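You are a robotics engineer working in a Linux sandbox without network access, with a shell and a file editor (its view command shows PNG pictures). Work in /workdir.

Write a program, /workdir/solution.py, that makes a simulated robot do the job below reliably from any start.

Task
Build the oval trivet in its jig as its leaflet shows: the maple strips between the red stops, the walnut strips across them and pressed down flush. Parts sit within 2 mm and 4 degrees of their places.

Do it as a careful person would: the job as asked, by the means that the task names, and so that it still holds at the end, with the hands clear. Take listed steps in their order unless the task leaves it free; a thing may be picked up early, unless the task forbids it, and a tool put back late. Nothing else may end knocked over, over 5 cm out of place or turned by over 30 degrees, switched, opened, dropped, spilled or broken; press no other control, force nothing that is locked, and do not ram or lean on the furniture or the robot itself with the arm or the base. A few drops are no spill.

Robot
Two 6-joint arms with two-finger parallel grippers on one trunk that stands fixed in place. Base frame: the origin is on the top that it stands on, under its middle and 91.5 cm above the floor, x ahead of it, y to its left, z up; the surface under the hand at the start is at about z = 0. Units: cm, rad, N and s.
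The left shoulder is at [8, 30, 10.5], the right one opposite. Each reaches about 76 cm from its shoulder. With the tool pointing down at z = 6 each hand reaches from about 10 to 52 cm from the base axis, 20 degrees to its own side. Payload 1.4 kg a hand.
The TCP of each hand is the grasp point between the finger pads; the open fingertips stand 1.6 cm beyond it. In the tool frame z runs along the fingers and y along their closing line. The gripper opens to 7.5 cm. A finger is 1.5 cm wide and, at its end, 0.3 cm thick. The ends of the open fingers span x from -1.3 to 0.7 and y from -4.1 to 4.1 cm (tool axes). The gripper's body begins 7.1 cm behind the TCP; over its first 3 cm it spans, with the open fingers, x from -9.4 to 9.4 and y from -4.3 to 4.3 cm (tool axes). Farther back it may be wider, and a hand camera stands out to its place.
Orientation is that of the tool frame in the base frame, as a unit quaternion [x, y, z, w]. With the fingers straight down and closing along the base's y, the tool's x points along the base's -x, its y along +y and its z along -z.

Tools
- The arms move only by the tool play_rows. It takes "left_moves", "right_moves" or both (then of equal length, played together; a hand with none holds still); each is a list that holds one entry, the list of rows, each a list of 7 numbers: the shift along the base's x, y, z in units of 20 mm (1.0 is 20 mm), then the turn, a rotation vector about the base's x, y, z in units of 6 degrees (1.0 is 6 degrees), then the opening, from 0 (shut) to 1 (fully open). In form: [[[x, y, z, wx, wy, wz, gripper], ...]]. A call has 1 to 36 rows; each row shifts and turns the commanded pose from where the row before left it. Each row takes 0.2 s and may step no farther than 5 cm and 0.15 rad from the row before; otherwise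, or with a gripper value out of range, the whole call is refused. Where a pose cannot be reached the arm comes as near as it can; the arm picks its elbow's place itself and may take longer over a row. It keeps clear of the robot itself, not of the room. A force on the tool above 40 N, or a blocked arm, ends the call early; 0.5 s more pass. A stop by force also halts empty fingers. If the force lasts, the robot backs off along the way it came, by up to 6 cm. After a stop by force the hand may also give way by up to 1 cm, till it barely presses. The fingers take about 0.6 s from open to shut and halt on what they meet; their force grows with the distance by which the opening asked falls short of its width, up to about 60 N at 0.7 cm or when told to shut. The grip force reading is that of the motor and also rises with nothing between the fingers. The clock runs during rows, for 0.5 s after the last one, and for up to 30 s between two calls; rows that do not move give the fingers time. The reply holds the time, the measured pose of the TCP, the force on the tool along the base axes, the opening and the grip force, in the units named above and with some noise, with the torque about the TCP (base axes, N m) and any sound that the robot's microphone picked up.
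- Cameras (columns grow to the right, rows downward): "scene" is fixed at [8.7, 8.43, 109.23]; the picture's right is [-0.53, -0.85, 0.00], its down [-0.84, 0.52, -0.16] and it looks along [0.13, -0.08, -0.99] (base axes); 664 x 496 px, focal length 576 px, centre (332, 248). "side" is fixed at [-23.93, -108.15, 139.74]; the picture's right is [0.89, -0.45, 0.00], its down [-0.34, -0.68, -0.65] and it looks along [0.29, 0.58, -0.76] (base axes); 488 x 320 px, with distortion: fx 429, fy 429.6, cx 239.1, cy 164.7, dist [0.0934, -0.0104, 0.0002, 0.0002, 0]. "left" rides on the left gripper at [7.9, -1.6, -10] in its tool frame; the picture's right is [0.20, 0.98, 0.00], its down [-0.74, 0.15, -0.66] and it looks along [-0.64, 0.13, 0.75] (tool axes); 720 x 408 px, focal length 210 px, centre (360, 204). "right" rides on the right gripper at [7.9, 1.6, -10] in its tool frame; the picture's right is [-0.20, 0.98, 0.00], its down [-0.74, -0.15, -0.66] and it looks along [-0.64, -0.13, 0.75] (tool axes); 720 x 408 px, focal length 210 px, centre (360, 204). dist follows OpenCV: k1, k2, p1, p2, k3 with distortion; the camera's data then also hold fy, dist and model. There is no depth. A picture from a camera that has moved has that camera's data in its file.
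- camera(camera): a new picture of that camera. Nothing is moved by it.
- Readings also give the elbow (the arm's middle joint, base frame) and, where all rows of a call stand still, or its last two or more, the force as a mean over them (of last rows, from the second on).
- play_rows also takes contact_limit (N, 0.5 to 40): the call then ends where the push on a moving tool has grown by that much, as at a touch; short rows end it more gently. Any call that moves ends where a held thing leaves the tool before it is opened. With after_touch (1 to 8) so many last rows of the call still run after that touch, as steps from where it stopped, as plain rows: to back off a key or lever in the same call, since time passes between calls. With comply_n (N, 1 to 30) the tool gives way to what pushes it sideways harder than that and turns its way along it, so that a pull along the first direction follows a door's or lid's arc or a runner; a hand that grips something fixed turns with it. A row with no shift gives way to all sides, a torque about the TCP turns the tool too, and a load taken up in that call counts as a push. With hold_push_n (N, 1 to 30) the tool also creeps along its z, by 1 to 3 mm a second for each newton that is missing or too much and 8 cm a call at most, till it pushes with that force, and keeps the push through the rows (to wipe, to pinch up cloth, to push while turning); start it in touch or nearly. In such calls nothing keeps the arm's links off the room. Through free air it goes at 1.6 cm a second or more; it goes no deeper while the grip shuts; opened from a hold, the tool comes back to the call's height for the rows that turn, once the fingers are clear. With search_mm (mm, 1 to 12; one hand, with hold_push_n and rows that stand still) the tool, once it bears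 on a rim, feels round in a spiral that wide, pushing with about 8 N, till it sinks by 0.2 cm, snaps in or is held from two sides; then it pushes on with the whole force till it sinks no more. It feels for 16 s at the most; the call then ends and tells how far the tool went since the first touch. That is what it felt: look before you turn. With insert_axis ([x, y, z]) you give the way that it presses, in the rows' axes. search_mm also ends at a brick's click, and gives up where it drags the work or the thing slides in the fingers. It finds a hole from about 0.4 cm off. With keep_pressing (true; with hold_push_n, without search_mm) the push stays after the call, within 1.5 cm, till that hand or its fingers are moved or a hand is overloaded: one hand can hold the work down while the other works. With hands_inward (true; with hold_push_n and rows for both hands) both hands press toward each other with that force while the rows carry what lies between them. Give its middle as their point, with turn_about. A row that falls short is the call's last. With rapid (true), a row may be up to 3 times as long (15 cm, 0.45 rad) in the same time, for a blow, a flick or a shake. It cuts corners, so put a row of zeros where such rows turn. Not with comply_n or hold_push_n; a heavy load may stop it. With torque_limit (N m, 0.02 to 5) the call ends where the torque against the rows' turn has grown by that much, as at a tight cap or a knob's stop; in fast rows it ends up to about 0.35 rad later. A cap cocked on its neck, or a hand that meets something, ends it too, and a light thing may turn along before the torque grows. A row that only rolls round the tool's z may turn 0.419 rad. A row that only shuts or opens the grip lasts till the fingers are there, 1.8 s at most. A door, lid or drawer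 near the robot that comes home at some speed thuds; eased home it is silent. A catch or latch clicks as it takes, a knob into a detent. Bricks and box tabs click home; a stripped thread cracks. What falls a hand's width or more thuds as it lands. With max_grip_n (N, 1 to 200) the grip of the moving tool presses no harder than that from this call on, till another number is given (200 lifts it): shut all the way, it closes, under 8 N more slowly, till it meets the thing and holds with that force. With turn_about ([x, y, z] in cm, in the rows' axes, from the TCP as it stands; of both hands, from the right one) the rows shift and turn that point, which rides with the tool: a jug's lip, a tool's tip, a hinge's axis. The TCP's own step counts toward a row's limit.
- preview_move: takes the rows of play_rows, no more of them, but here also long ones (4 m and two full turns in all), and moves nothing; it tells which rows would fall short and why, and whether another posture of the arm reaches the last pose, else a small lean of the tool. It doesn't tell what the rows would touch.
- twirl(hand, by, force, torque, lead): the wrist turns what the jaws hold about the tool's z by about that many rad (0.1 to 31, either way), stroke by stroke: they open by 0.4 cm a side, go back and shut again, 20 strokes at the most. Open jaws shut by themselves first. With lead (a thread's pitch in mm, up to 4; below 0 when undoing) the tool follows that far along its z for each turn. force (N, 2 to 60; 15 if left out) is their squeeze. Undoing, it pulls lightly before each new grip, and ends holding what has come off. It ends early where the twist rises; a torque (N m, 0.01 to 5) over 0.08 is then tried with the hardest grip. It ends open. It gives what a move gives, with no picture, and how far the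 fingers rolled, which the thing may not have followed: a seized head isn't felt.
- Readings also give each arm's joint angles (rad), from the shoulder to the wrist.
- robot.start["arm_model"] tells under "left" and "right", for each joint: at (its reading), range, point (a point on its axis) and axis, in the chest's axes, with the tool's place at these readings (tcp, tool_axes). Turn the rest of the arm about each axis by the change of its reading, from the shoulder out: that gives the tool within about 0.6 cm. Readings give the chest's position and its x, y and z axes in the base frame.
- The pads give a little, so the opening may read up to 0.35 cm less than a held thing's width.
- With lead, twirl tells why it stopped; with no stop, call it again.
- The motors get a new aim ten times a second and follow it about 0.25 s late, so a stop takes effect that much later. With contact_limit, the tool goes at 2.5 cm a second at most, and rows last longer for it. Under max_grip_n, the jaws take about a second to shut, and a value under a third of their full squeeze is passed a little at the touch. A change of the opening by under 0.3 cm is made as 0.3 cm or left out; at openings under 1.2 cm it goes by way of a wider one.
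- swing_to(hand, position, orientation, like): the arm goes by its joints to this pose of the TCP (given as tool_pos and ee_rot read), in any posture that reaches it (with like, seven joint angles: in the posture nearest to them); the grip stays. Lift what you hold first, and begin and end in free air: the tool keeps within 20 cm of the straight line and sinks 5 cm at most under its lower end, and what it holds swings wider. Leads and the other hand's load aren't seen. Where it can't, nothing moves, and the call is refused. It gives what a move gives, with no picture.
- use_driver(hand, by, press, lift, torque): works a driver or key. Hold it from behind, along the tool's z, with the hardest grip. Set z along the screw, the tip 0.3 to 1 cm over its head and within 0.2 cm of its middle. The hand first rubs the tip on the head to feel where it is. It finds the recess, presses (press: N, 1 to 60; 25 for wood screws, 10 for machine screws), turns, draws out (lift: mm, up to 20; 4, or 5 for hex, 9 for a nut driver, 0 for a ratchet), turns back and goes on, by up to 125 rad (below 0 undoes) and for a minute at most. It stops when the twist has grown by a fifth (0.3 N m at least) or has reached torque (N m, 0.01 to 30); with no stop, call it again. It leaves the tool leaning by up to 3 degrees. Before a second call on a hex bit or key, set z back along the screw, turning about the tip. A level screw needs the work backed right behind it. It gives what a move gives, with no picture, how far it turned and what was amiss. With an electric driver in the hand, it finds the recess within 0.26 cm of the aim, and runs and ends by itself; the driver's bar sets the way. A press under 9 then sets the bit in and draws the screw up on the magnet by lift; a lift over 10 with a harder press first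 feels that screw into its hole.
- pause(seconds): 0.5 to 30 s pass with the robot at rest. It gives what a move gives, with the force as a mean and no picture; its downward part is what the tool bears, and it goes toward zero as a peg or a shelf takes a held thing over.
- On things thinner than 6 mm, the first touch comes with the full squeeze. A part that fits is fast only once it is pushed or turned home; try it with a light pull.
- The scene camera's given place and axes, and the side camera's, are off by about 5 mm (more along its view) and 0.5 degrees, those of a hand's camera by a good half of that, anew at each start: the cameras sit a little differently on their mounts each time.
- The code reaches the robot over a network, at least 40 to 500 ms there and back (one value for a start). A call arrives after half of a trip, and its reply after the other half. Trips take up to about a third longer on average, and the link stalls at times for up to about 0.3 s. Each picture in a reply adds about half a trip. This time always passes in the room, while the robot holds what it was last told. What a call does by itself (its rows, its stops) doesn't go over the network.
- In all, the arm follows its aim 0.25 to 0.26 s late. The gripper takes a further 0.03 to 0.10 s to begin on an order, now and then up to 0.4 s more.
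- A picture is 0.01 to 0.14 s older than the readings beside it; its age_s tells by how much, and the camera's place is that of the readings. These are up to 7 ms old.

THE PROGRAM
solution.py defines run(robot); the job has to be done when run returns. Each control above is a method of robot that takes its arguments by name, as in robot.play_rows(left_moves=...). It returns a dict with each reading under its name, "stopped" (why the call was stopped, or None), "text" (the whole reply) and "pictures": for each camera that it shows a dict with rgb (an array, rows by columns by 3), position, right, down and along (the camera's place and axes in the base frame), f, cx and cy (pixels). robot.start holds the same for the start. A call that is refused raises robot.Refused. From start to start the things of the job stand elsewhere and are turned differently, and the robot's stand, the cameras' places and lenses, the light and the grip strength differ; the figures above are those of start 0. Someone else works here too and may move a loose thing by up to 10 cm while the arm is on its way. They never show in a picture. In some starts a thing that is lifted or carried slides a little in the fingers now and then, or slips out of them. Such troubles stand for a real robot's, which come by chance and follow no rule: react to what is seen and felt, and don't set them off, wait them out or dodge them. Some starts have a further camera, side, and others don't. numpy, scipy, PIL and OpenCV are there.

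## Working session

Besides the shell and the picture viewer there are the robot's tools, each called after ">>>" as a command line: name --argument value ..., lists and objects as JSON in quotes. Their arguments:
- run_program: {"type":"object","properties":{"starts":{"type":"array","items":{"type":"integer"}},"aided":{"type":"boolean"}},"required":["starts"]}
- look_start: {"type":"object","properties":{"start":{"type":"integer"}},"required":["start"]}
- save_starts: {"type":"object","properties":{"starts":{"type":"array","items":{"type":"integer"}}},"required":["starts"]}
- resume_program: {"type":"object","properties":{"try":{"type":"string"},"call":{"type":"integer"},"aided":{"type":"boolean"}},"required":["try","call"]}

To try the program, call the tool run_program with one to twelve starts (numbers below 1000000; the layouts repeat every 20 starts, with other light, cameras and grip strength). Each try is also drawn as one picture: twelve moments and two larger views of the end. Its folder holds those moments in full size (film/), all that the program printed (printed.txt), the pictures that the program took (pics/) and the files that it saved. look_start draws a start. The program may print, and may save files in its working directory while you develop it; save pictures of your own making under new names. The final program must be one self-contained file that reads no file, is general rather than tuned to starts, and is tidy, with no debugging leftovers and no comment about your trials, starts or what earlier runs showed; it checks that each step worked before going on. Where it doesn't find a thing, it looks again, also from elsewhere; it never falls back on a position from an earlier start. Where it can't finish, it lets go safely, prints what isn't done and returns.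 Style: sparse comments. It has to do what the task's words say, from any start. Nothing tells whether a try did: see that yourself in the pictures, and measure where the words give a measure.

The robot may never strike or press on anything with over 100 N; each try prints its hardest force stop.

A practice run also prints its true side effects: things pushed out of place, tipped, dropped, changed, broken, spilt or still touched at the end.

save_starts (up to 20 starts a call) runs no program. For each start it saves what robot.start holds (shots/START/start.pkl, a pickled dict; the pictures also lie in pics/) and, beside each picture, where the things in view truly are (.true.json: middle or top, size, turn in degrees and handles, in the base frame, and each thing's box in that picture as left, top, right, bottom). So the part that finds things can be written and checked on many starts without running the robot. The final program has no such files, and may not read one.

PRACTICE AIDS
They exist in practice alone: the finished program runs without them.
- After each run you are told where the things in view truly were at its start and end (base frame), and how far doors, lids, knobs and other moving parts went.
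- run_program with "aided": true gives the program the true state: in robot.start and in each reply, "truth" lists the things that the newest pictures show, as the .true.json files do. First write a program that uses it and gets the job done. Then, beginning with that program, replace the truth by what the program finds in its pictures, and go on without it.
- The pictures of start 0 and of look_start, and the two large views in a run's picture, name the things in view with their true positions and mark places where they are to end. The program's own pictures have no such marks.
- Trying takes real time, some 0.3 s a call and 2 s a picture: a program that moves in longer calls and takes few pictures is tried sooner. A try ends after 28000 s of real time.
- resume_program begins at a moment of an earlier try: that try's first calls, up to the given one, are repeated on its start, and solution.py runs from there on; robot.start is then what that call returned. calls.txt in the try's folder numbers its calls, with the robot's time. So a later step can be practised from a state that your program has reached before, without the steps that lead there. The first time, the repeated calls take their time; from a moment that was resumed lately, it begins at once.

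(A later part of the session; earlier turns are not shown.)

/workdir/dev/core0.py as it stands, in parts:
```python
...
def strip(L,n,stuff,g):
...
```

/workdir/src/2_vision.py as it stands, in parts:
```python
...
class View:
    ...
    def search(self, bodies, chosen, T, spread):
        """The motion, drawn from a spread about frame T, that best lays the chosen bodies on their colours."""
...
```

>>> run_program --starts '[4,10,13,14,15,16,17,18,19,544]' --aided true

```text
start 4: the program ran to its end; ended at 575 s after 273 calls; force stops 0; side effects: none; picture: runs/018_start4/film.png
truly, at the start (base frame, cm): short notched maple strip middle [23.8, 16.0, 2.1], turned 0.0 degrees; medium notched maple strip middle [31.0, 24.8, 2.1], turned 0.0 degrees; long notched maple strip middle [31.0, 7.2, 2.1], turned 0.0 degrees; medium notched maple strip middle [32.0, 11.6, 2.1], turned 0.0 degrees; short notched maple strip middle [36.0, 20.4, 2.1], turned 0.0 degrees; short notched walnut strip middle [23.5, -36.0, 2.1], turned 0.0 degrees; medium notched walnut strip middle [29.0, -27.2, 2.1], turned 0.0 degrees; long notched walnut strip middle [31.0, -44.8, 2.1], turned 0.0 degrees; long notched walnut strip middle [32.5, -31.6, 2.1], turned 0.0 degrees; medium notched walnut strip middle [34.0, -40.4, 2.1], turned 0.0 degrees; short notched walnut strip middle [38.0, -36.0, 2.1], turned 0.0 degrees; trivet leaflet middle [58.1, -30.0, 13.3], turned -90.0 degrees; featherboard leaflet middle [58.1, 14.0, 13.3], turned -90.0 degrees; grey kit board middle [31.0, -10.0, 0.6], turned -90.0 degrees; trivet jig middle [27.5, -10.0, 2.2], turned -90.0 degrees; ear defenders middle [53.0, -61.6, 4.1], turned -90.0 degrees
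truly, at the end (base frame, cm): short notched maple strip middle [34.3, -10.0, 3.5], turned -90.0 degrees; medium notched maple strip middle [24.1, -10.0, 3.5], turned -90.0 degrees; long notched maple strip middle [27.5, -10.0, 3.5], turned -90.0 degrees; medium notched maple strip middle [30.9, -10.0, 3.5], turned -90.0 degrees; short notched maple strip middle [20.7, -10.0, 3.5], turned -90.0 degrees; short notched walnut strip middle [27.5, -1.5, 3.5], turned 0.0 degrees; medium notched walnut strip middle [27.5, -4.9, 3.5], turned 0.0 degrees; long notched walnut strip middle [27.5, -11.7, 3.5], turned 0.0 degrees; long notched walnut strip middle [27.5, -8.3, 3.5], turned 0.0 degrees; medium notched walnut strip middle [27.5, -15.1, 3.5], turned 0.0 degrees; short notched walnut strip middle [27.5, -18.5, 3.5], turned 0.0 degrees; trivet jig middle [27.5, -10.0, 2.2], turned -90.0 degrees; grey kit board middle [31.0, -10.0, 0.6], turned -90.0 degrees; trivet leaflet middle [58.1, -30.0, 13.3], turned -90.0 degrees; featherboard leaflet middle [58.1, 14.0, 13.3], turned -90.0 degrees; ear defenders middle [53.0, -61.6, 4.1], turned -90.0 degrees

start 10: the program ran to its end; ended at 588 s after 279 calls; force stops 0; side effects: none; picture: runs/018_start10/film.png
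truly, at the start (base frame, cm): short notched maple strip middle [23.8, 16.0, 2.1], turned 0.0 degrees; medium notched maple strip middle [31.0, 24.8, 2.1], turned 0.0 degrees; long notched maple strip middle [31.0, 7.2, 2.1], turned 0.0 degrees; medium notched maple strip middle [32.0, 11.6, 2.1], turned 0.0 degrees; short notched maple strip middle [36.0, 20.4, 2.1], turned 0.0 degrees; short notched walnut strip middle [23.5, -36.0, 2.1], turned 0.0 degrees; medium notched walnut strip middle [29.0, -27.2, 2.1], turned 0.0 degrees; long notched walnut strip middle [31.0, -44.8, 2.1], turned 0.0 degrees; long notched walnut strip middle [32.5, -31.6, 2.1], turned 0.0 degrees; medium notched walnut strip middle [34.0, -40.4, 2.1], turned 0.0 degrees; short notched walnut strip middle [38.0, -36.0, 2.1], turned 0.0 degrees; trivet leaflet middle [57.8, -31.7, 13.3], turned -90.0 degrees; featherboard leaflet middle [58.1, 14.0, 13.3], turned -90.0 degrees; grey kit board middle [31.0, -10.0, 0.6], turned -90.0 degrees; trivet jig middle [27.5, -10.0, 2.2], turned -90.0 degrees; ear defenders middle [53.0, -61.6, 4.1], turned -90.0 degrees
truly, at the end (base frame, cm): short notched maple strip middle [34.3, -10.0, 3.5], turned -90.0 degrees; medium notched maple strip middle [24.1, -10.0, 3.5], turned -90.0 degrees; long notched maple strip middle [27.5, -10.0, 3.5], turned -90.0 degrees; medium notched maple strip middle [30.9, -10.0, 3.5], turned -90.0 degrees; short notched maple strip middle [20.7, -10.0, 3.5], turned -90.0 degrees; short notched walnut strip middle [27.5, -1.5, 3.5], turned 0.0 degrees; medium notched walnut strip middle [27.5, -4.9, 3.5], turned 0.0 degrees; long notched walnut strip middle [27.5, -11.7, 3.5], turned 0.0 degrees; long notched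 walnut strip middle [27.5, -8.3, 3.5], turned 0.0 degrees; medium notched walnut strip middle [27.5, -15.1, 3.5], turned 0.0 degrees; short notched walnut strip middle [27.5, -18.5, 3.5], turned 0.0 degrees; trivet jig middle [27.5, -10.0, 2.2], turned -90.0 degrees; grey kit board middle [31.0, -10.0, 0.6], turned -90.0 degrees; trivet leaflet middle [57.8, -31.7, 13.3], turned -90.0 degrees; featherboard leaflet middle [58.1, 14.0, 13.3], turned -90.0 degrees; ear defenders middle [53.0, -61.6, 4.1], turned -90.0 degrees

start 13: the program ran to its end; ended at 616 s after 295 calls; force stops 0; side effects: none; picture: runs/018_start13/film.png
truly, at the start (base frame, cm): short notched maple strip middle [27.4, 25.5, 2.1], turned 0.0 degrees; medium notched maple strip middle [36.0, 34.8, 2.1], turned 0.0 degrees; long notched maple strip middle [36.0, 17.2, 2.1], turned 0.0 degrees; medium notched maple strip middle [37.0, 21.6, 2.1], turned 0.0 degrees; short notched maple strip middle [41.0, 30.4, 2.1], turned 0.0 degrees; short notched walnut strip middle [28.5, -26.0, 2.1], turned 0.0 degrees; medium notched walnut strip middle [34.0, -17.2, 2.1], turned 0.0 degrees; long notched walnut strip middle [36.0, -34.8, 2.1], turned 0.0 degrees; long notched walnut strip middle [37.5, -21.6, 2.1], turned 0.0 degrees; medium notched walnut strip middle [39.0, -30.4, 2.1], turned 0.0 degrees; short notched walnut strip middle [43.0, -26.0, 2.1], turned 0.0 degrees; featherboard leaflet middle [63.1, 24.0, 13.3], turned -90.0 degrees; trivet leaflet middle [63.4, -20.2, 13.3], turned -92.0 degrees; ear defenders middle [58.0, -51.6, 4.1], turned -90.0 degrees; grey kit board middle [36.0, 0.0, 0.6], turned -90.0 degrees; trivet jig middle [32.5, 0.0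, 2.2], turned -90.0 degrees
truly, at the end (base frame, cm): short notched maple strip middle [39.3, 0.0, 3.5], turned -90.0 degrees; medium notched maple strip middle [29.1, 0.0, 3.5], turned -90.0 degrees; long notched maple strip middle [32.5, 0.0, 3.5], turned -90.0 degrees; medium notched maple strip middle [35.9, 0.0, 3.5], turned -90.0 degrees; short notched maple strip middle [25.7, 0.0, 3.5], turned -90.0 degrees; short notched walnut strip middle [32.5, 8.5, 3.5], turned 0.0 degrees; medium notched walnut strip middle [32.5, 5.1, 3.5], turned 0.0 degrees; long notched walnut strip middle [32.5, -1.7, 3.5], turned 0.0 degrees; long notched walnut strip middle [32.5, 1.7, 3.5], turned 0.0 degrees; medium notched walnut strip middle [32.5, -5.1, 3.5], turned 0.0 degrees; short notched walnut strip middle [32.5, -8.5, 3.5], turned 0.0 degrees; trivet jig middle [32.5, 0.0, 2.2], turned -90.0 degrees; grey kit board middle [36.0, 0.0, 0.6], turned -90.0 degrees; featherboard leaflet middle [63.1, 24.0, 13.3], turned -90.0 degrees; steel bench weight middle [32.0, -64.1, 10.1], turned -90.0 degrees; ear defenders middle [58.0, -51.6, 4.1], turned -90.0 degrees

start 14: the program ran to its end; ended at 759 s after 328 calls; force stops 0; side effects: none; picture: runs/018_start14/film.png
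truly, at the start (base frame, cm): short notched maple strip middle [28.8, 21.0, 2.1], turned 0.0 degrees; medium notched maple strip middle [36.0, 29.8, 2.1], turned 0.0 degrees; long notched maple strip middle [36.0, 12.2, 2.1], turned 0.0 degrees; medium notched maple strip middle [37.0, 16.6, 2.1], turned 0.0 degrees; short notched maple strip middle [41.0, 25.4, 2.1], turned 0.0 degrees; short notched walnut strip middle [28.5, -31.0, 2.1], turned 0.0 degrees; medium notched walnut strip middle [34.0, -22.2, 2.1], turned 0.0 degrees; long notched walnut strip middle [36.0, -39.8, 2.1], turned 0.0 degrees; long notched walnut strip middle [37.5, -26.6, 2.1], turned 0.0 degrees; medium notched walnut strip middle [39.0, -35.4, 2.1], turned 0.0 degrees; short notched walnut strip middle [43.0, -31.0, 2.1], turned 0.0 degrees; trivet leaflet middle [63.1, -25.0, 13.3], turned -90.0 degrees; featherboard leaflet middle [63.1, 19.0, 13.3], turned -90.0 degrees; grey kit board middle [36.0, -5.0, 0.6], turned -90.0 degrees; trivet jig middle [32.5, -5.0, 2.2], turned -90.0 degrees; ear defenders middle [58.0, -56.6, 4.1], turned -90.0 degrees
truly, at the end (base frame, cm): short notched maple strip middle [39.3, -5.0, 3.5], turned -90.0 degrees; medium notched maple strip middle [29.1, -5.0, 3.5], turned -90.0 degrees; long notched maple strip middle [32.5, -5.0, 3.5], turned -90.0 degrees; medium notched maple strip middle [35.9, -5.0, 3.5], turned -90.0 degrees; short notched maple strip middle [25.7, -5.0, 3.5], turned -90.0 degrees; short notched walnut strip middle [32.5, 3.5, 3.5], turned 0.0 degrees; medium notched walnut strip middle [32.5, 0.1, 3.5], turned 0.0 degrees; long notched walnut strip middle [32.5, -6.7, 3.5], turned 0.0 degrees; long notched walnut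 strip middle [32.5, -3.3, 3.5], turned 0.0 degrees; medium notched walnut strip middle [32.5, -10.1, 3.5], turned 0.0 degrees; short notched walnut strip middle [32.5, -13.5, 3.5], turned 0.0 degrees; trivet jig middle [32.5, -5.0, 2.2], turned -90.0 degrees; grey kit board middle [36.0, -5.0, 0.6], turned -90.0 degrees; trivet leaflet middle [63.1, -25.0, 13.3], turned -90.0 degrees; featherboard leaflet middle [63.1, 19.0, 13.3], turned -90.0 degrees; ear defenders middle [58.0, -56.6, 4.1], turned -90.0 degrees
Looking again: stopped in row 6 (left hand): the held thing left the tool; the commanded pose is now the measured one
Looking again: the strip has moved

start 15: the program ran to its end; ended at 611 s after 293 calls; force stops 0; side effects: none; picture: runs/018_start15/film.png
truly, at the start (base frame, cm): short notched maple strip middle [23.8, 21.0, 2.1], turned 0.0 degrees; medium notched maple strip middle [31.0, 29.8, 2.1], turned 0.0 degrees; long notched maple strip middle [31.0, 12.2, 2.1], turned 0.0 degrees; medium notched maple strip middle [32.0, 16.6, 2.1], turned 0.0 degrees; short notched maple strip middle [36.0, 25.4, 2.1], turned 0.0 degrees; short notched walnut strip middle [23.5, -31.0, 2.1], turned 0.0 degrees; medium notched walnut strip middle [29.0, -22.2, 2.1], turned 0.0 degrees; long notched walnut strip middle [31.0, -39.8, 2.1], turned 0.0 degrees; long notched walnut strip middle [32.5, -26.6, 2.1], turned 0.0 degrees; medium notched walnut strip middle [34.0, -35.4, 2.1], turned 0.0 degrees; short notched walnut strip middle [38.0, -31.0, 2.1], turned 0.0 degrees; trivet leaflet middle [58.1, -25.0, 13.3], turned -90.0 degrees; featherboard leaflet middle [58.1, 19.0, 13.3], turned -90.0 degrees; grey kit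 board middle [31.0, -5.0, 0.6], turned -90.0 degrees; trivet jig middle [27.5, -5.0, 2.2], turned -90.0 degrees; ear defenders middle [53.0, -56.6, 4.1], turned -90.0 degrees
truly, at the end (base frame, cm): short notched maple strip middle [34.3, -5.0, 3.5], turned -90.0 degrees; medium notched maple strip middle [24.1, -5.0, 3.5], turned -90.0 degrees; long notched maple strip middle [27.5, -5.0, 3.5], turned -90.0 degrees; medium notched maple strip middle [30.9, -5.0, 3.5], turned -90.0 degrees; short notched maple strip middle [20.7, -5.0, 3.5], turned -90.0 degrees; short notched walnut strip middle [27.5, 3.5, 3.5], turned 0.0 degrees; medium notched walnut strip middle [27.5, 0.1, 3.5], turned 0.0 degrees; long notched walnut strip middle [27.5, -6.7, 3.5], turned 0.0 degrees; long notched walnut strip middle [27.5, -3.3, 3.5], turned 0.0 degrees; medium notched walnut strip middle [27.5, -10.1, 3.5], turned 0.0 degrees; short notched walnut strip middle [27.6, -13.5, 3.5], turned 1.0 degrees; trivet jig middle [27.5, -5.0, 2.2], turned -90.0 degrees; grey kit board middle [31.0, -5.0, 0.6], turned -90.0 degrees; trivet leaflet middle [58.1, -25.0, 13.3], turned -90.0 degrees; featherboard leaflet middle [58.1, 19.0, 13.3], turned -90.0 degrees; ear defenders middle [53.0, -56.6, 4.1], turned -90.0 degrees

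start 16: the program ran to its end; ended at 733 s after 290 calls; force stops 0; side effects: none; picture: runs/018_start16/film.png
truly, at the start (base frame, cm): short notched maple strip middle [28.8, 21.0, 2.1], turned 0.0 degrees; medium notched maple strip middle [36.0, 29.8, 2.1], turned 0.0 degrees; long notched maple strip middle [36.0, 12.2, 2.1], turned 0.0 degrees; medium notched maple strip middle [37.0, 16.6, 2.1], turned 0.0 degrees; short notched maple strip middle [41.0, 25.4, 2.1], turned 0.0 degrees; short notched walnut strip middle [28.5, -31.0, 2.1], turned 0.0 degrees; medium notched walnut strip middle [34.0, -22.2, 2.1], turned 0.0 degrees; long notched walnut strip middle [36.0, -39.8, 2.1], turned 0.0 degrees; long notched walnut strip middle [37.5, -26.6, 2.1], turned 0.0 degrees; medium notched walnut strip middle [39.0, -35.4, 2.1], turned 0.0 degrees; short notched walnut strip middle [43.0, -31.0, 2.1], turned 0.0 degrees; trivet leaflet middle [63.1, -25.0, 13.3], turned -90.0 degrees; featherboard leaflet middle [63.1, 19.0, 13.3], turned -90.0 degrees; grey kit board middle [36.0, -5.0, 0.6], turned -90.0 degrees; trivet jig middle [32.5, -5.0, 2.2], turned -90.0 degrees; ear defenders middle [58.0, -56.6, 4.1], turned -90.0 degrees
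truly, at the end (base frame, cm): short notched maple strip middle [39.3, -5.0, 3.5], turned -90.0 degrees; medium notched maple strip middle [29.1, -5.0, 3.5], turned -90.0 degrees; long notched maple strip middle [32.5, -5.0, 3.5], turned -90.0 degrees; medium notched maple strip middle [35.9, -5.0, 3.5], turned -90.0 degrees; short notched maple strip middle [25.7, -5.0, 3.5], turned -90.0 degrees; short notched walnut strip middle [32.5, 3.5, 3.5], turned 0.0 degrees; medium notched walnut strip middle [32.5, 0.1, 3.5], turned 0.0 degrees; long notched walnut strip middle [32.5, -6.7, 3.5], turned 0.0 degrees; long notched walnut strip middle [32.5, -3.3, 3.5], turned 0.0 degrees; medium notched walnut strip middle [32.5, -10.1, 3.5], turned 0.0 degrees; short notched walnut strip middle [32.5, -13.5, 3.5], turned 0.0 degrees; trivet jig middle [32.5, -5.0, 2.2], turned -90.0 degrees; grey kit board middle [36.0, -5.0, 0.6], turned -90.0 degrees; trivet leaflet middle [63.1, -25.0, 13.3], turned -90.0 degrees; featherboard leaflet middle [63.1, 19.0, 13.3], turned -90.0 degrees; ear defenders middle [58.0, -56.6, 4.1], turned -90.0 degrees
Looking again: the strip is not where it was seen

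start 17: the program ran to its end; ended at 605 s after 271 calls; force stops 0; side effects: none; picture: runs/018_start17/film.png
truly, at the start (base frame, cm): short notched maple strip middle [23.8, 21.0, 2.1], turned 0.0 degrees; medium notched maple strip middle [31.0, 29.8, 2.1], turned 0.0 degrees; long notched maple strip middle [31.0, 12.2, 2.1], turned 0.0 degrees; medium notched maple strip middle [32.0, 16.6, 2.1], turned 0.0 degrees; short notched maple strip middle [36.0, 25.4, 2.1], turned 0.0 degrees; short notched walnut strip middle [23.5, -31.0, 2.1], turned 0.0 degrees; medium notched walnut strip middle [29.0, -22.2, 2.1], turned 0.0 degrees; long notched walnut strip middle [31.0, -39.8, 2.1], turned 0.0 degrees; long notched walnut strip middle [32.5, -26.6, 2.1], turned 0.0 degrees; medium notched walnut strip middle [34.0, -35.4, 2.1], turned 0.0 degrees; short notched walnut strip middle [38.0, -31.0, 2.1], turned 0.0 degrees; trivet leaflet middle [58.1, -25.0, 13.3], turned -90.0 degrees; featherboard leaflet middle [58.1, 19.0, 13.3], turned -90.0 degrees; grey kit board middle [31.0, -5.0, 0.6], turned -90.0 degrees; trivet jig middle [27.5, -5.0, 2.2], turned -90.0 degrees; ear defenders middle [53.0, -56.6, 4.1], turned -90.0 degrees
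truly, at the end (base frame, cm): short notched maple strip middle [34.3, -5.0, 3.5], turned -90.0 degrees; medium notched maple strip middle [24.1, -5.0, 3.5], turned -90.0 degrees; long notched maple strip middle [27.5, -5.0, 3.5], turned -90.0 degrees; medium notched maple strip middle [30.9, -5.0, 3.5], turned -90.0 degrees; short notched maple strip middle [20.7, -5.0, 3.5], turned -90.0 degrees; short notched walnut strip middle [27.5, 3.5, 3.5], turned 0.0 degrees; medium notched walnut strip middle [27.5, 0.1, 3.5], turned 0.0 degrees; long notched walnut strip middle [27.5, -6.7, 3.5], turned 0.0 degrees; long notched walnut strip middle [27.5, -3.3, 3.5], turned 0.0 degrees; medium notched walnut strip middle [27.5, -10.1, 3.5], turned 0.0 degrees; short notched walnut strip middle [27.5, -13.5, 3.5], turned 0.0 degrees; trivet jig middle [27.5, -5.0, 2.2], turned -90.0 degrees; grey kit board middle [31.0, -5.0, 0.6], turned -90.0 degrees; trivet leaflet middle [58.1, -25.0, 13.3], turned -90.0 degrees; featherboard leaflet middle [58.1, 19.0, 13.3], turned -90.0 degrees; ear defenders middle [53.0, -56.6, 4.1], turned -90.0 degrees

start 18: the program ran to its end; ended at 568 s after 279 calls; force stops 0; side effects: none; picture: runs/018_start18/film.png
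truly, at the start (base frame, cm): short notched maple strip middle [23.8, 21.0, 2.1], turned 0.0 degrees; medium notched maple strip middle [31.0, 29.8, 2.1], turned 0.0 degrees; long notched maple strip middle [31.0, 12.2, 2.1], turned 0.0 degrees; medium notched maple strip middle [32.0, 16.6, 2.1], turned 0.0 degrees; short notched maple strip middle [36.0, 25.4, 2.1], turned 0.0 degrees; short notched walnut strip middle [23.5, -31.0, 2.1], turned 0.0 degrees; medium notched walnut strip middle [29.0, -22.2, 2.1], turned 0.0 degrees; long notched walnut strip middle [31.0, -39.8, 2.1], turned 0.0 degrees; long notched walnut strip middle [32.5, -26.6, 2.1], turned 0.0 degrees; medium notched walnut strip middle [34.0, -35.4, 2.1], turned 0.0 degrees; short notched walnut strip middle [38.0, -31.0, 2.1], turned 0.0 degrees; trivet leaflet middle [58.1, -25.0, 13.3], turned -90.0 degrees; featherboard leaflet middle [58.1, 19.0, 13.3], turned -90.0 degrees; grey kit board middle [31.0, -5.0, 0.6], turned -90.0 degrees; trivet jig middle [27.5, -5.0, 2.2], turned -90.0 degrees; ear defenders middle [53.0, -56.6, 4.1], turned -90.0 degrees
truly, at the end (base frame, cm): short notched maple strip middle [34.3, -5.0, 3.5], turned -90.0 degrees; medium notched maple strip middle [24.1, -5.0, 3.5], turned -90.0 degrees; long notched maple strip middle [27.5, -5.0, 3.5], turned -90.0 degrees; medium notched maple strip middle [30.9, -5.0, 3.5], turned -90.0 degrees; short notched maple strip middle [20.7, -5.0, 3.5], turned -90.0 degrees; short notched walnut strip middle [27.5, 3.5, 3.5], turned 0.0 degrees; medium notched walnut strip middle [27.5, 0.1, 3.5], turned 0.0 degrees; long notched walnut strip middle [27.5, -6.7, 3.5], turned 0.0 degrees; long notched walnut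 strip middle [27.5, -3.3, 3.5], turned 0.0 degrees; medium notched walnut strip middle [27.5, -10.1, 3.5], turned 0.0 degrees; short notched walnut strip middle [27.6, -13.5, 3.5], turned 0.0 degrees; trivet leaflet middle [58.1, -25.0, 13.3], turned -90.0 degrees; trivet jig middle [27.5, -5.0, 2.2], turned -90.0 degrees; grey kit board middle [31.0, -5.0, 0.6], turned -90.0 degrees; featherboard leaflet middle [58.1, 19.0, 13.3], turned -90.0 degrees; ear defenders middle [53.0, -56.6, 4.1], turned -90.0 degrees

start 19: the program ran to its end; ended at 609 s after 282 calls; force stops 0; side effects: none; picture: runs/018_start19/film.png
truly, at the start (base frame, cm): short notched maple strip middle [23.8, 21.0, 2.1], turned 0.0 degrees; medium notched maple strip middle [31.0, 29.8, 2.1], turned 0.0 degrees; long notched maple strip middle [31.0, 12.2, 2.1], turned 0.0 degrees; medium notched maple strip middle [32.0, 16.6, 2.1], turned 0.0 degrees; short notched maple strip middle [36.0, 25.4, 2.1], turned 0.0 degrees; short notched walnut strip middle [23.5, -31.0, 2.1], turned 0.0 degrees; medium notched walnut strip middle [29.0, -22.2, 2.1], turned 0.0 degrees; long notched walnut strip middle [31.0, -39.8, 2.1], turned 0.0 degrees; long notched walnut strip middle [32.5, -26.6, 2.1], turned 0.0 degrees; medium notched walnut strip middle [34.0, -35.4, 2.1], turned 0.0 degrees; short notched walnut strip middle [38.0, -31.0, 2.1], turned 0.0 degrees; trivet leaflet middle [58.1, -25.0, 13.3], turned -90.0 degrees; featherboard leaflet middle [58.1, 19.0, 13.3], turned -90.0 degrees; grey kit board middle [31.0, -5.0, 0.6], turned -90.0 degrees; trivet jig middle [27.5, -5.0, 2.2], turned -90.0 degrees; ear defenders middle [53.0, -56.6, 4.1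], turned -90.0 degrees
truly, at the end (base frame, cm): short notched maple strip middle [34.3, -5.0, 3.5], turned -90.0 degrees; medium notched maple strip middle [24.1, -5.0, 3.5], turned -90.0 degrees; long notched maple strip middle [27.5, -5.0, 3.5], turned -90.0 degrees; medium notched maple strip middle [30.9, -5.0, 3.5], turned -90.0 degrees; short notched maple strip middle [20.7, -5.0, 3.5], turned -90.0 degrees; short notched walnut strip middle [27.5, 3.5, 3.5], turned 0.0 degrees; medium notched walnut strip middle [27.5, 0.1, 3.5], turned 0.0 degrees; long notched walnut strip middle [27.5, -6.7, 3.5], turned 0.0 degrees; long notched walnut strip middle [27.5, -3.3, 3.5], turned 0.0 degrees; medium notched walnut strip middle [27.5, -10.1, 3.5], turned 0.0 degrees; short notched walnut strip middle [27.5, -13.5, 3.5], turned 0.0 degrees; trivet jig middle [27.5, -5.0, 2.2], turned -90.0 degrees; grey kit board middle [31.0, -5.0, 0.6], turned -90.0 degrees; trivet leaflet middle [58.1, -25.0, 13.3], turned -90.0 degrees; featherboard leaflet middle [58.1, 19.0, 13.3], turned -90.0 degrees; ear defenders middle [53.0, -56.6, 4.1], turned -90.0 degrees
Looking again: the strip has moved

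start 544: the program ran to its end; ended at 576 s after 255 calls; force stops 0; side effects: none; picture: runs/018_start544/film.png
truly, at the start (base frame, cm): short notched maple strip middle [23.8, 16.0, 2.1], turned 0.0 degrees; medium notched maple strip middle [31.0, 24.8, 2.1], turned 0.0 degrees; long notched maple strip middle [31.0, 7.2, 2.1], turned 0.0 degrees; medium notched maple strip middle [32.0, 11.6, 2.1], turned 0.0 degrees; short notched maple strip middle [36.0, 20.4, 2.1], turned 0.0 degrees; short notched walnut strip middle [23.5, -36.0, 2.1], turned 0.0 degrees; medium notched walnut strip middle [29.0, -27.2, 2.1], turned 0.0 degrees; long notched walnut strip middle [31.0, -44.8, 2.1], turned 0.0 degrees; long notched walnut strip middle [32.5, -31.6, 2.1], turned 0.0 degrees; medium notched walnut strip middle [34.0, -40.4, 2.1], turned 0.0 degrees; short notched walnut strip middle [38.0, -36.0, 2.1], turned 0.0 degrees; trivet leaflet middle [58.1, -30.0, 13.3], turned -90.0 degrees; featherboard leaflet middle [58.1, 14.0, 13.3], turned -90.0 degrees; grey kit board middle [31.0, -10.0, 0.6], turned -90.0 degrees; trivet jig middle [27.5, -10.0, 2.2], turned -90.0 degrees; ear defenders middle [53.0, -61.6, 4.1], turned -90.0 degrees
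truly, at the end (base frame, cm): short notched maple strip middle [34.3, -10.0, 3.5], turned -90.0 degrees; medium notched maple strip middle [24.1, -10.0, 3.5], turned -90.0 degrees; long notched maple strip middle [27.5, -10.0, 3.5], turned -90.0 degrees; medium notched maple strip middle [30.9, -10.0, 3.5], turned -90.0 degrees; short notched maple strip middle [20.7, -10.0, 3.5], turned -90.0 degrees; short notched walnut strip middle [27.5, -1.4, 3.5], turned 0.0 degrees; medium notched walnut strip middle [27.5, -4.9, 3.5], turned 0.0 degrees; long notched walnut strip middle [27.5, -11.7, 3.5], turned 0.0 degrees; long notched walnut strip middle [27.5, -8.3, 3.5], turned 0.0 degrees; medium notched walnut strip middle [27.5, -15.1, 3.5], turned 0.0 degrees; short notched walnut strip middle [27.5, -18.5, 3.5], turned 0.0 degrees; trivet jig middle [27.5, -10.0, 2.2], turned -90.0 degrees; grey kit board middle [31.0, -10.0, 0.6], turned -90.0 degrees; trivet leaflet middle [58.1, -30.0, 13.3], turned -90.0 degrees; featherboard leaflet middle [58.1, 14.0, 13.3], turned -90.0 degrees; ear defenders middle [53.0, -61.6, 4.1], turned -90.0 degrees
```

View /workdir/runs/018_start14/film.png

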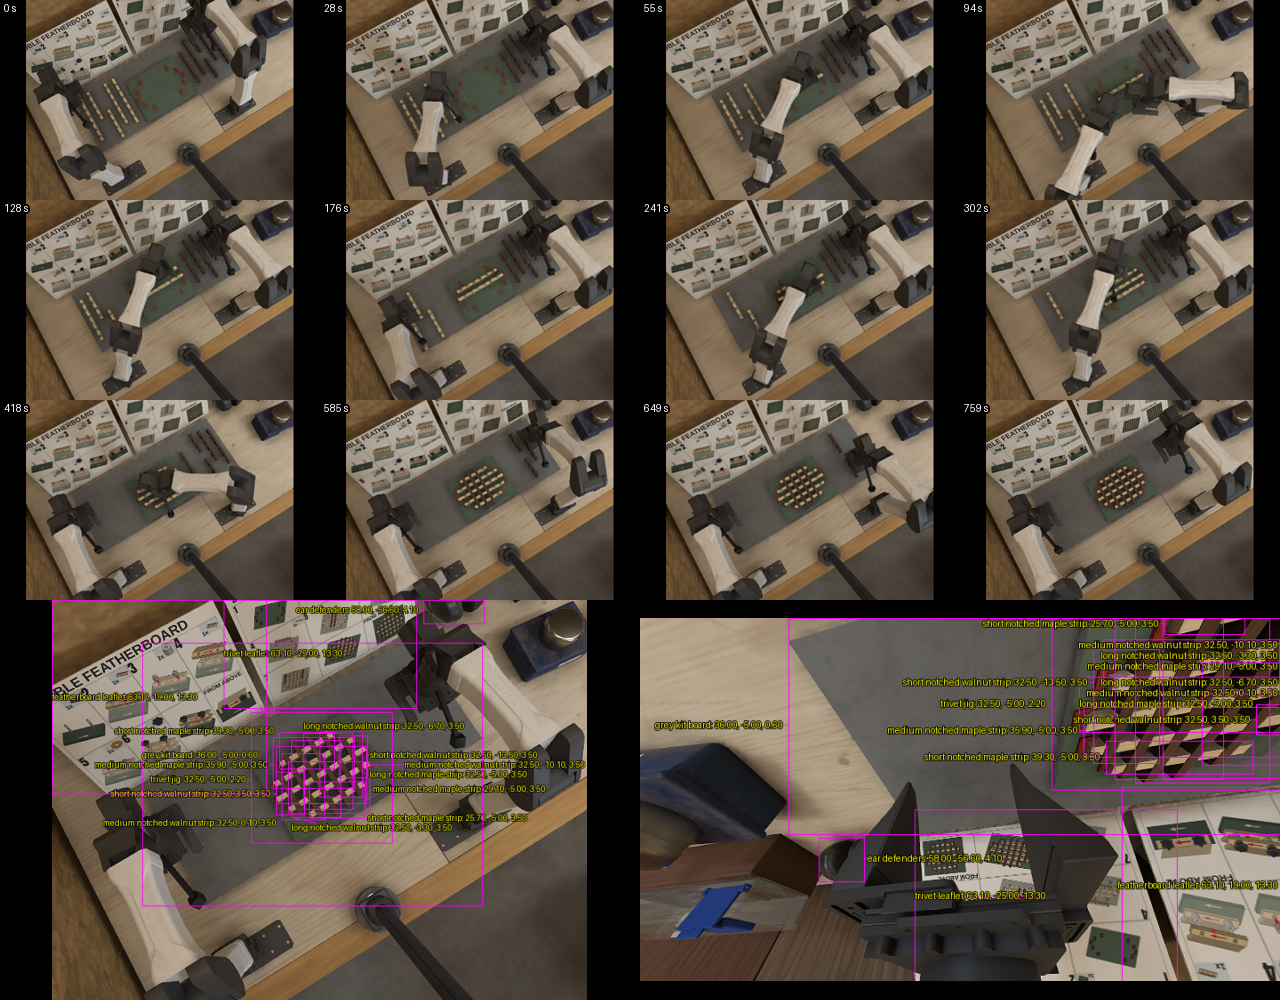

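```bash
cd /workdir; for d in runs/018_*; do echo $d $(grep -c "take [lr]" $d/log.txt) takes $(grep -c "  down" $d/log.txt) downs $(grep -c "hover" $d/log.txt) hovers $(grep -c pressed $d/log.txt) presses $(grep -c "put down" $d/log.txt) putdowns $(grep -c AUDIT $d/log.txt) flags $(grep -c first $d/log.txt) thorough $(tail -1 $d/log.txt); grep "TEXT" $d/log.txt | cut -c5-120 | sort | uniq -c; done; grep -B12 -A25 SETBACK runs/018_start14/log.txt | cut -c1-200
```

```text
runs/018_start10 11 takes 15 downs 22 hovers 6 presses 0 putdowns 0 flags 2 thorough 279 cpu 99
runs/018_start13 11 takes 16 downs 22 hovers 6 presses 0 putdowns 0 flags 3 thorough 295 cpu 106
runs/018_start14 13 takes 18 downs 22 hovers 6 presses 0 putdowns 0 flags 5 thorough 328 cpu 116
runs/018_start15 11 takes 21 downs 20 hovers 6 presses 0 putdowns 0 flags 2 thorough 293 cpu 103
runs/018_start16 11 takes 14 downs 19 hovers 6 presses 0 putdowns 0 flags 4 thorough 290 cpu 109
runs/018_start17 11 takes 17 downs 16 hovers 6 presses 0 putdowns 0 flags 4 thorough 271 cpu 100
runs/018_start18 11 takes 16 downs 20 hovers 6 presses 0 putdowns 0 flags 3 thorough 279 cpu 104
runs/018_start19 12 takes 12 downs 17 hovers 6 presses 0 putdowns 0 flags 7 thorough 282 cpu 124
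runs/018_start4 11 takes 14 downs 18 hovers 6 presses 0 putdowns 0 flags 2 thorough 273 cpu 93
runs/018_start544 11 takes 11 downs 14 hovers 6 presses 0 putdowns 0 flags 2 thorough 255 cpu 91
 29   rolls 0:0.81/278/0.70=0.00 1:0.22/272/0.61=-0.95 2:0.62/243/0.67=-0.42 3:0.19/302/0.60=-1.09
 29   pitches [0.36 0.34 0.   0.72 0.98]
 29   sits? [ 21.69   9.48 -11.72  -1.4   -1.4 ] 0.81 TRUE [-3.4  0.   0. ] yaw -90.0 tilt 0
 29 take left [-0.33 0.00 -0.42 | 0.0 -20.0 0.0] [1. 1.]
 31     look l [0.02 0.01 0.00 | -0.0 0.0 0.0] sd 0.27 0.83 21:0.82/245 21:0.81/321 14:0.86/199 14:0.93/220 board:0.85/103 jig:0.77/517 fingers:0.78/110
 31   take error 2.2 [0.13 0.26 0.07 | 0.6 0.4 0.6] 0.82
 33     look l [0.02 -0.02 0.05 | -0.0 -0.1 -0.1] sd 0.20 0.8 21:0.79/284 21:0.69/303 14:0.82/180 14:0.92/256 board:0.94/85 jig:0.78/471 fingers:0.76/110
 33   take error 0 [0.05 0.08 0.16 | 0.0 0.3 0.1] 0.79
 35     look l [-0.01 0.04 -0.02 | 0.0 0.0 0.0] sd 0.16 0.82 21:0.83/295 21:0.73/295 14:0.84/178 14:0.91/261 board:0.94/81 jig:0.78/476 fingers:0.74/110
 35   take error 0 [0.08 0.02 0.10 | 0.1 0.2 0.2] 0.83
 36   width 1.12 lag [0.02 0.04 -0.01 | -0.2 0.1 0.1]
 37 STOPPED left stopped in row 6 (left hand): the held thing left the tool; the commanded pose is now the measured one []
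 37 SETBACK stopped in row 6 (left hand): the held thing left the tool; the commanded pose is now the measured one
 44 survey kit [32.07 -5.01] 0 21.2:[ 4.4 21.5  2.1]@0 21.2:[ 3.6 34.7  2.1]@0 14.2:[ 8.7 30.3  2.1]@0 14.2:[-3.8 26.   2.1]@0 20.0:[  5.  -21.5   2.1]@0 20.0:[  3.5 -34.8   2.1]@0 17.2:[  1.5 -17.3  
 47     look l [0.13 0.08 0.02 | -0.0 0.0 0.2] sd 0.27 0.68 21:0.83/207 20:0.88/61 17:0.82/83 10:0.94/61 board:0.35/224 jig:0.69/590 fingers:0.84/112
 47   sits? [0.01 0.   0.1  0.01 0.04] 0.8 TRUE [0. 0. 0.] yaw -90.0 tilt 0
 47 STEP (4, 21.2, 1)
 49     look l [0.01 -0.04 0.01 | -0.0 -0.1 -0.0] sd 0.23 0.76 21:0.77/291 21:0.92/183 14:0.85/170 14:0.74/111 board:0.69/248 jig:0.67/449 fingers:0.91/112
 49   rolls 0:0.77/293/0.72=0.00 1:0.27/295/0.65=-0.87 2:0.60/247/0.70=-0.41 3:0.19/305/0.63=-1.03
 49   pitches [0.23 0.22 0.   0.75 1.  ]
 49   sits? [ 21.55 -11.65   9.55  -1.4   -1.4 ] 0.77 TRUE [-3.4 -0.   0. ] yaw -90.0 tilt 0
 49 take left [-0.33 0.00 -0.42 | 0.0 -20.0 0.0] [1. 1.]
 51     look l [0.01 0.01 0.01 | -0.0 0.0 0.0] sd 0.24 0.82 21:0.83/240 21:0.79/350 14:0.85/186 14:0.92/224 board:0.91/94 jig:0.78/519 fingers:0.80/108
 51   take error 2.2 [0.15 0.01 0.25 | 0.5 0.7 0.6] 0.83
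 53     look l [0.02 -0.01 0.02 | -0.0 -0.1 -0.0] sd 0.19 0.81 21:0.81/286 21:0.71/301 14:0.82/181 14:0.91/259 board:0.95/81 jig:0.79/509 fingers:0.82/108
 53   take error 0 [0.14 0.06 0.18 | 0.1 0.1 0.1] 0.81
 55     look l [-0.05 -0.07 -0.01 | 0.0 0.0 -0.2] sd 0.16 0.81 21:0.79/302 21:0.71/292 14:0.83/177 14:0.92/263 board:0.96/81 jig:0.79/496 fingers:0.82/108
 55   take error 0 [0.07 0.09 0.00 | 0.1 0.0 0.1] 0.79
 56   width 1.1 lag [0.03 -0.04 0.04 | -0.3 0.1 -0.2]
 58     look l [0.02 -0.02 -0.01 | -0.1 -0.0 0.0] sd 0.34 0.7 H21:0.85/215 board:0.71/179 jig:0.66/435 fingers:0.47/105 hold [-0.00 -0.01 0.02 | 0.1 -0.1 0.1]
 58   slid? 0.85 0.84 -0.03 [0.06 0.00 -0.04 | -0.3 -0.3 -0.1]
 60     look l [-0.07 -0.04 0.00 | 0.0 0.0 -0.1] sd 0.22 0.69 H21:0.81/221 board:0.57/179 jig:0.71/485 fingers:0.44/106 hold [0.01 -0.01 -0.02 | 0.0 0.0 0.0]
 60   slid? 0.81 0.81 0.0 [0.00 0.00 -0.01 | -0.1 0.0 0.0]
 60   hover miss [-0.01 -0.11 -0.2   0.06 -0.06] TRUE [-0.2 -0.   0. ] yaw -90.0 tilt 1
 62     look l [-0.07 -0.03 -0.03 | 0.1 0.0 -0.1] sd 0.18 0.68 H21:0.82/219 board:0.55/179 jig:0.70/497 fingers:0.42/106 hold [0.00 -0.00 -0.01 | 0.0 0.0 -0.0]
 62   slid? 0.82 0.81 -0.02 [0.00 0.00 -0.00 | -0.0 -0.0 0.0]
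 62   hover miss [ 0.04 -0.07 -0.16 -0.11 -0.18] TRUE [-0.1 -0.1 -0.1] yaw -90.0 tilt 1
 64     look l [-0.06 -0.05 -0.03 | 0.0 0.0 -0.1] sd 0.18 0.67 H21:0.82/220 board:0.53/180 jig:0.70/493 fingers:0.43/106 hold [0.00 0.00 -0.00 | 0.0 0.0 -0.0]
--
 75     look l [0.07 0.08 -0.03 | 0.0 0.2 -0.0] sd 0.30 0.81 20:0.84/102 20:0.74/74 17:0.81/156 17:0.87/62 10:0.95/110 21:0.90/299 board:0.39/145 jig:0.83/644 fingers:0.82/112
 75   rolls 0:0.91/301/0.71=0.00 0:0.38/300/0.65=-0.58 0:0.90/294/0.70=-0.00 1:0.22/303/0.63=-1.10 2:0.57/268/0.64=-0.75 3:0.36/277/0.67=-0.86
 75   pitches [0.94 0.7  0.   0.86 1.06]
 75   sits? [ 0.03 -0.01 -0.11  0.03 -0.06] 0.9 TRUE [0. 0. 0.] yaw -90.0 tilt 0
 75 STEP (4, 21.2, -1)
 77     look l [0.04 -0.07 0.12 | 0.1 -0.2 -0.0] sd 0.42 0.73 21:0.69/292 14:0.79/146 14:0.93/184 board:0.63/355 jig:0.71/195 fingers:0.93/112
 77   first 0:0.69=0.00 1:0.25=-0.81 2:0.53=-0.38 3:0.15=-1.11
 77   rolls 0:0.69/289/0.60=0.00 1:0.26/287/0.53=-0.80 2:0.53/245/0.58=-0.38 3:0.15/270/0.54=-1.12 0:0.69/289/0.60=-0.00 1:0.26/287/0.53=-0.80 2:0.53/245/0.58=-0.38 3:0.15/295/0.51=-1.03
 77   pitches [0.32 0.29 0.   0.77 0.98]
 77   sits? [ 34.86   3.63 -17.57  -1.4   -1.4 ] 0.69 TRUE [3.4 0.  0. ] yaw -90.0 tilt 0
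 77 take left [-0.33 0.00 -0.42 | 0.0 -20.0 0.0] [1. 1.]
 79     look l [0.07 -0.05 0.05 | -0.1 -0.1 -0.0] sd 0.37 0.69 21:0.34/243 14:0.76/113 14:0.90/184 board:0.87/141 jig:0.81/127 fingers:0.76/108
 79 SETBACK the strip has moved
 85 survey kit [32.04 -5.03] 0 21.2:[-1.5 35.   2.1]@-0 14.2:[ 8.7 30.3  2.1]@-0 14.2:[-3.5 26.   2.1]@-0 20.0:[  5.  -21.5   2.1]@-0 20.0:[  3.5 -34.7   2.1]@-0 17.2:[  1.5 -17.2   2.1]@-0 17.2:[  6.
 88     look l [0.01 0.02 0.01 | 0.0 0.0 0.0] sd 0.24 0.73 20:0.89/66 17:0.78/86 board:0.51/223 jig:0.77/777 fingers:0.83/113
 88   sits? [-0.01  0.01  0.07  0.02 -0.  ] 0.78 TRUE [0. 0. 0.] yaw -90.0 tilt 0
 88   sits? [ 0.03 -0.01  0.03  0.    0.05] 0.9 TRUE [0. 0. 0.] yaw -90.0 tilt 0
 88 STEP (4, 21.2, -1)
 90     look l [-0.01 -0.04 0.05 | 0.1 -0.2 0.0] sd 0.28 0.72 21:0.72/290 14:0.72/84 14:0.95/134 board:0.62/338 jig:0.72/133 fingers:0.92/113
 90   first 0:0.70=0.00 1:0.24=-0.75 2:0.52=-0.39 3:0.26=-0.97
 90   rolls 0:0.70/291/0.60=-0.00 1:0.24/274/0.56=-0.73 2:0.51/250/0.58=-0.39 3:0.26/262/0.54=-0.98 0:0.70/291/0.60=0.00 1:0.24/274/0.56=-0.73 2:0.51/250/0.58=-0.39 3:0.24/305/0.50=-0.94
 90   pitches [0.17 0.15 0.   0.77 0.98]
 90   sits? [ 35.12 -12.68   8.52  -1.4   -1.4 ] 0.72 TRUE [3.4 0.  0. ] yaw -90.0 tilt 0
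 90 take left [-0.33 0.00 -0.42 | 0.0 -20.0 0.0] [1. 1.]
 92     look l [-0.04 -0.09 0.01 | 0.0 -0.2 -0.3] sd 0.27 0.81 21:0.79/249 14:0.92/252 board:0.86/135 jig:0.72/230 fingers:0.80/110
 92   take error 2.2 [0.16 0.18 0.07 | 0.5 0.4 0.5] 0.79
 94     look l [0.04 0.08 0.04 | -0.0 -0.1 0.3] sd 0.18 0.82 21:0.79/300 14:0.92/299 board:0.82/136 jig:0.73/167 fingers:0.72/110
 94   take error 0 [0.01 0.09 0.10 | 0.0 0.1 0.2] 0.79
 95   width 1.1 lag [0.00 -0.07 0.04 | 0.1 -0.2 -0.1]
 97     look l [0.07 0.03 -0.01 | -0.1 0.0 0.2] sd 0.28 0.65 H21:0.64/218 board:0.62/246 jig:0.65/809 fingers:0.46/106 hold [0.05 -0.02 0.06 | -0.1 0.1 -0.0]
 97   slid? 0.66 0.65 0.02 [0.01 0.00 -0.02 | 0.0 -0.0 -0.0]
 99     look l [-0.05 -0.02 -0.00 | -0.1 0.2 -0.1] sd 0.21 0.71 H21:0.57/218 board:0.91/234 jig:0.66/913 fingers:0.42/106 hold [-0.00 0.00 0.00 | 0.0 -0.0 0.0]
 99   slid? 0.57 0.57 0.02 [0.01 0.01 -0.02 | 0.0 -0.0 -0.0]
 99   hover miss [-0.08 -0.13 -0.13  0.03 -0.01] TRUE [-0.2  0.   0. ] yaw -90.0 tilt 0
101     look l [0.05 0.04 0.05 | -0.0 0.1 0.1] sd 0.18 0.72 H21:0.61/218 board:0.89/231 jig:0.68/932 fingers:0.39/105 hold [0.01 -0.00 -0.01 | 0.0 -0.4 -0.1]
101   slid? 0.61 0.62 0.02 [0.02 0.00 -0.02 | 0.0 -0.2 -0.0]
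101   down [ 0.03  0.   -0.02  0.18  0.45] lag [0.07 0.07 -0.11 | 0.2 -0.3 0.1] [0.1 2.  3.8] TRUE [ 0.  -0.1  0.3] yaw -90.0 tilt 1
103     look l [0.02 0.02 0.05 | -0.1 0.0 0.0] sd 0.17 0.7 H21:0.65/215 board:0.82/224 jig:0.66/931 fingers:0.39/105 hold [-0.00 0.00 -0.01 | 0.0 -0.0 -0.0]
```

```bash
cd /workdir && python3 - <<'E'
import glob,re
for f in sorted(glob.glob('runs/01[2368]_*/log.txt')):
    for l in open(f):
        m=re.search(r'slid\? (\S+) (\S+) (\S+) \[(.*)\]',l)
        if m and (float(m[3])>0.1 or float(m[1])<0.4): print(f[5:-8],l.strip())
        m=re.search(r'hold \[(.*)\|(.*)\]',l)
        if m and (max(abs(float(x)) for x in m[1].split())>0.2 or max(abs(float(x)) for x in m[2].split())>1.2): print(f[5:-8],l.strip()[:8],l.strip()[-45:])
E
grep -h SETBACK runs/01[2368]_*/log.txt | cut -c5-110 | sort | uniq -c; grep -B3 -A3 "SETBACK" runs/018_start16/log.txt runs/018_start19/log.txt | cut -c18-220
```

```text
012_start0 54     l /107 hold [0.21 -0.04 -0.00 | -0.2 -0.6 -0.5]
012_start0 54   slid? 0.31 0.58 0.5 [0.20 0.05 -0.58 | -0.0 0.7 -0.6]
012_start0 127   slid? 0.4 0.56 0.41 [0.03 -0.01 -0.39 | 0.1 2.2 0.1]
012_start0 201   slid? 0.58 0.77 0.21 [-0.01 -0.02 -0.07 | -0.0 0.7 -0.2]
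012_start0 251   slid? 0.54 0.64 0.14 [0.02 -0.02 -0.14 | -0.0 1.4 -0.2]
012_start12 190   slid? 0.64 0.69 0.13 [0.05 -0.02 -0.13 | -0.0 -0.1 0.0]
012_start12 290   slid? 0.47 0.63 0.18 [0.04 -0.02 -0.13 | 0.0 1.1 -0.1]
013_start1 74     l 0.49/115 hold [0.26 0.03 0.01 | 0.1 -0.6 0.3]
013_start1 223   slid? 0.53 0.9 0.4 [0.01 -0.00 -0.13 | 0.0 -0.9 -0.0]
013_start1 239   slid? 0.53 0.61 0.15 [0.07 -0.01 -0.22 | -0.2 -0.0 0.1]
013_start1 293   slid? 0.35 0.85 0.52 [-0.01 0.01 -0.20 | -0.1 1.5 0.0]
013_start1 309   slid? 0.59 0.7 0.11 [0.00 0.01 -0.15 | -0.0 -1.2 -0.1]
013_start3 130   slid? 0.53 0.57 0.11 [0.04 -0.02 -0.14 | 0.1 0.3 0.0]
013_start3 237   slid? 0.26 0.48 0.48 [-0.08 -0.01 -0.47 | -0.0 7.9 -0.4]
013_start3 243   slid? 0.34 0.66 0.42 [-0.03 -0.04 -0.07 | 0.1 2.8 0.3]
013_start3 265   slid? 0.46 0.59 0.27 [-0.01 -0.03 -0.42 | 0.1 3.3 -0.1]
013_start5 280   slid? 0.78 0.83 0.12 [0.07 -0.04 -0.15 | 0.1 1.1 -0.4]
013_start5 303   slid? 0.66 0.74 0.12 [-0.02 -0.05 -0.15 | 0.2 2.0 -0.4]
013_start5 307   slid? 0.86 0.92 0.11 [0.06 -0.04 -0.17 | 0.1 1.4 -0.3]
013_start5 334   slid? 0.61 0.75 0.18 [0.04 0.01 -0.07 | -0.0 0.4 -0.1]
016_start2 245   slid? 0.59 0.67 0.19 [0.09 -0.00 -0.10 | -0.0 0.2 0.1]
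016_start4 181   slid? 0.5 0.58 0.11 [0.02 -0.01 -0.19 | -0.1 1.0 0.1]
016_start7 249   slid? 0.72 0.76 0.13 [-0.00 -0.03 -0.10 | -0.0 1.2 -0.3]
016_start9 285   slid? 0.64 0.7 0.12 [0.01 -0.01 -0.06 | -0.0 0.6 -0.0]
018_start13 94   slid? 0.65 0.81 0.21 [0.30 0.03 -0.22 | -0.2 -1.6 -0.3]
018_start13 173   slid? 0.56 0.61 0.11 [0.01 -0.01 -0.13 | 0.1 0.8 -0.0]
018_start13 197   slid? 0.48 0.54 0.12 [0.06 -0.02 -0.16 | -0.1 0.3 0.1]
018_start13 275   slid? 0.52 0.61 0.17 [0.01 -0.03 -0.11 | 0.0 1.2 -0.3]
018_start14 200   slid? 0.29 0.74 0.71 [-0.08 0.00 -0.56 | -0.1 5.0 -0.1]
018_start15 141   slid? 0.41 0.48 0.14 [0.01 -0.00 -0.11 | -0.1 0.6 0.0]
018_start15 143   slid? 0.43 0.5 0.11 [0.01 -0.00 -0.10 | -0.1 0.6 0.0]
018_start15 219   slid? 0.15 0.49 0.69 [-0.03 -0.01 -0.60 | 0.0 9.1 0.2]
018_start16 129   slid? 0.39 0.57 0.2 [0.13 -0.02 -0.09 | -0.0 1.0 0.6]
018_start17 251   slid? 0.58 0.6 0.12 [0.03 -0.02 -0.17 | 0.0 1.7 -0.1]
018_start17 253   slid? 0.64 0.73 0.17 [0.07 -0.02 -0.16 | 0.0 0.9 -0.1]
018_start18 201   slid? 0.62 0.74 0.13 [-0.02 -0.00 -0.05 | -0.1 0.7 -0.1]
018_start19 268   slid? 0.73 0.81 0.11 [0.10 -0.02 -0.08 | 0.0 -0.3 -0.0]
018_start4 207   slid? 0.55 0.63 0.13 [-0.02 -0.00 0.01 | -0.1 0.2 -0.1]
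018_start544 189   slid? 0.68 0.77 0.12 [-0.00 -0.01 -0.07 | -0.1 0.7 -0.1]
     14 SETBACK out of reach
      1 SETBACK stopped in row 11 (right hand): the held thing left the tool; the commanded pose is now the measur
      1 SETBACK stopped in row 13 (right hand): the held thing left the tool; the commanded pose is now the measur
      1 SETBACK stopped in row 6 (left hand): the held thing left the tool; the commanded pose is now the measured
      4 SETBACK the strip has moved
      2 SETBACK the strip is not where it was seen
      5 SETBACK the strip was not found
      2 SETBACK the strip won't go in
log.txt-178   first 0:0.00=-0.01 1:0.00=-0.00 2:0.00=-0.00 3:0.00=0.00
log.txt-178   rolls 0:0.00/211/0.00=-0.04 1:0.00/238/0.00=-0.03 2:0.00/227/0.00=-0.03 3:0.00/236/0.00=-0.03 0:0.00/157/0.00=-0.01 1:0.00/198/0.00=-0.01 2:0.00/168/0.00=-0.02 3:0.01/179/0.00=0.00
log.txt-178   pitches [ 0.1   0.15  0.   -0.31  0.59]
log.txt:178 SETBACK the strip is not where it was seen
log.txt-184 survey kit [32.98 -4.91] 0 17.2:[  8.5 -21.7   2.1]@2 17.2:[  6.5 -30.3   2.1]@0 10.6:[ 10.5 -25.8   2.1]@0 10.6:[ -4.  -25.8   2.1]@0
log.txt-187     look r [-0.02 0.03 0.01 | 0.1 -0.1 0.1] sd 0.25 0.83 17:0.89/182 10:0.89/118 board:0.79/235 jig:0.83/1433 fingers:0.86/120
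log.txt-187   sits? [-0.01  0.05 -0.02  0.1  -0.03] 0.92 TRUE [0. 0. 0.] yaw -90.0 tilt 0

log.txt- 93   sits? [ 30.51  -8.19 -22.39  -1.4   -1.4 ] 0.69 TRUE [3.4 0.  0. ] yaw -90.0 tilt 0
log.txt- 93 take left [-0.33 0.00 -0.42 | 0.0 -20.0 0.0] [1. 1.]
log.txt- 95     look l [-0.25 0.11 -0.06 | -0.4 0.3 0.4] sd 0.26 0.39 0.42 0.45 14:0.03/185 board:0.66/162 jig:0.81/120 fingers:0.82/118
log.txt: 95 SETBACK the strip has moved
log.txt-101 survey kit [27.75 -5.45] 0 14.2:[ 7.  25.3  2.1]@3 20.0:[  5.1 -21.5   2.1]@-0 20.0:[  3.6 -34.5   2.1]@-0 17.2:[  1.6 -17.1   2.1]@-0 17.2:[  6.6 -30.3   2.1]@-0 10.6:[ 10.6 -25.8   2.1]@-0 
log.txt-104     look l [-0.01 -0.01 0.05 | 0.0 0.0 -0.0] sd 0.26 0.78 14:0.82/163 20:0.83/68 17:0.83/77 10:0.87/72 board:0.60/220 jig:0.79/1098 fingers:0.85/115
log.txt-104   sits? [ 0.04  0.05 -0.04  0.05 -0.06] 0.88 TRUE [ 0. -0.  0.] yaw -90.0 tilt 0
```

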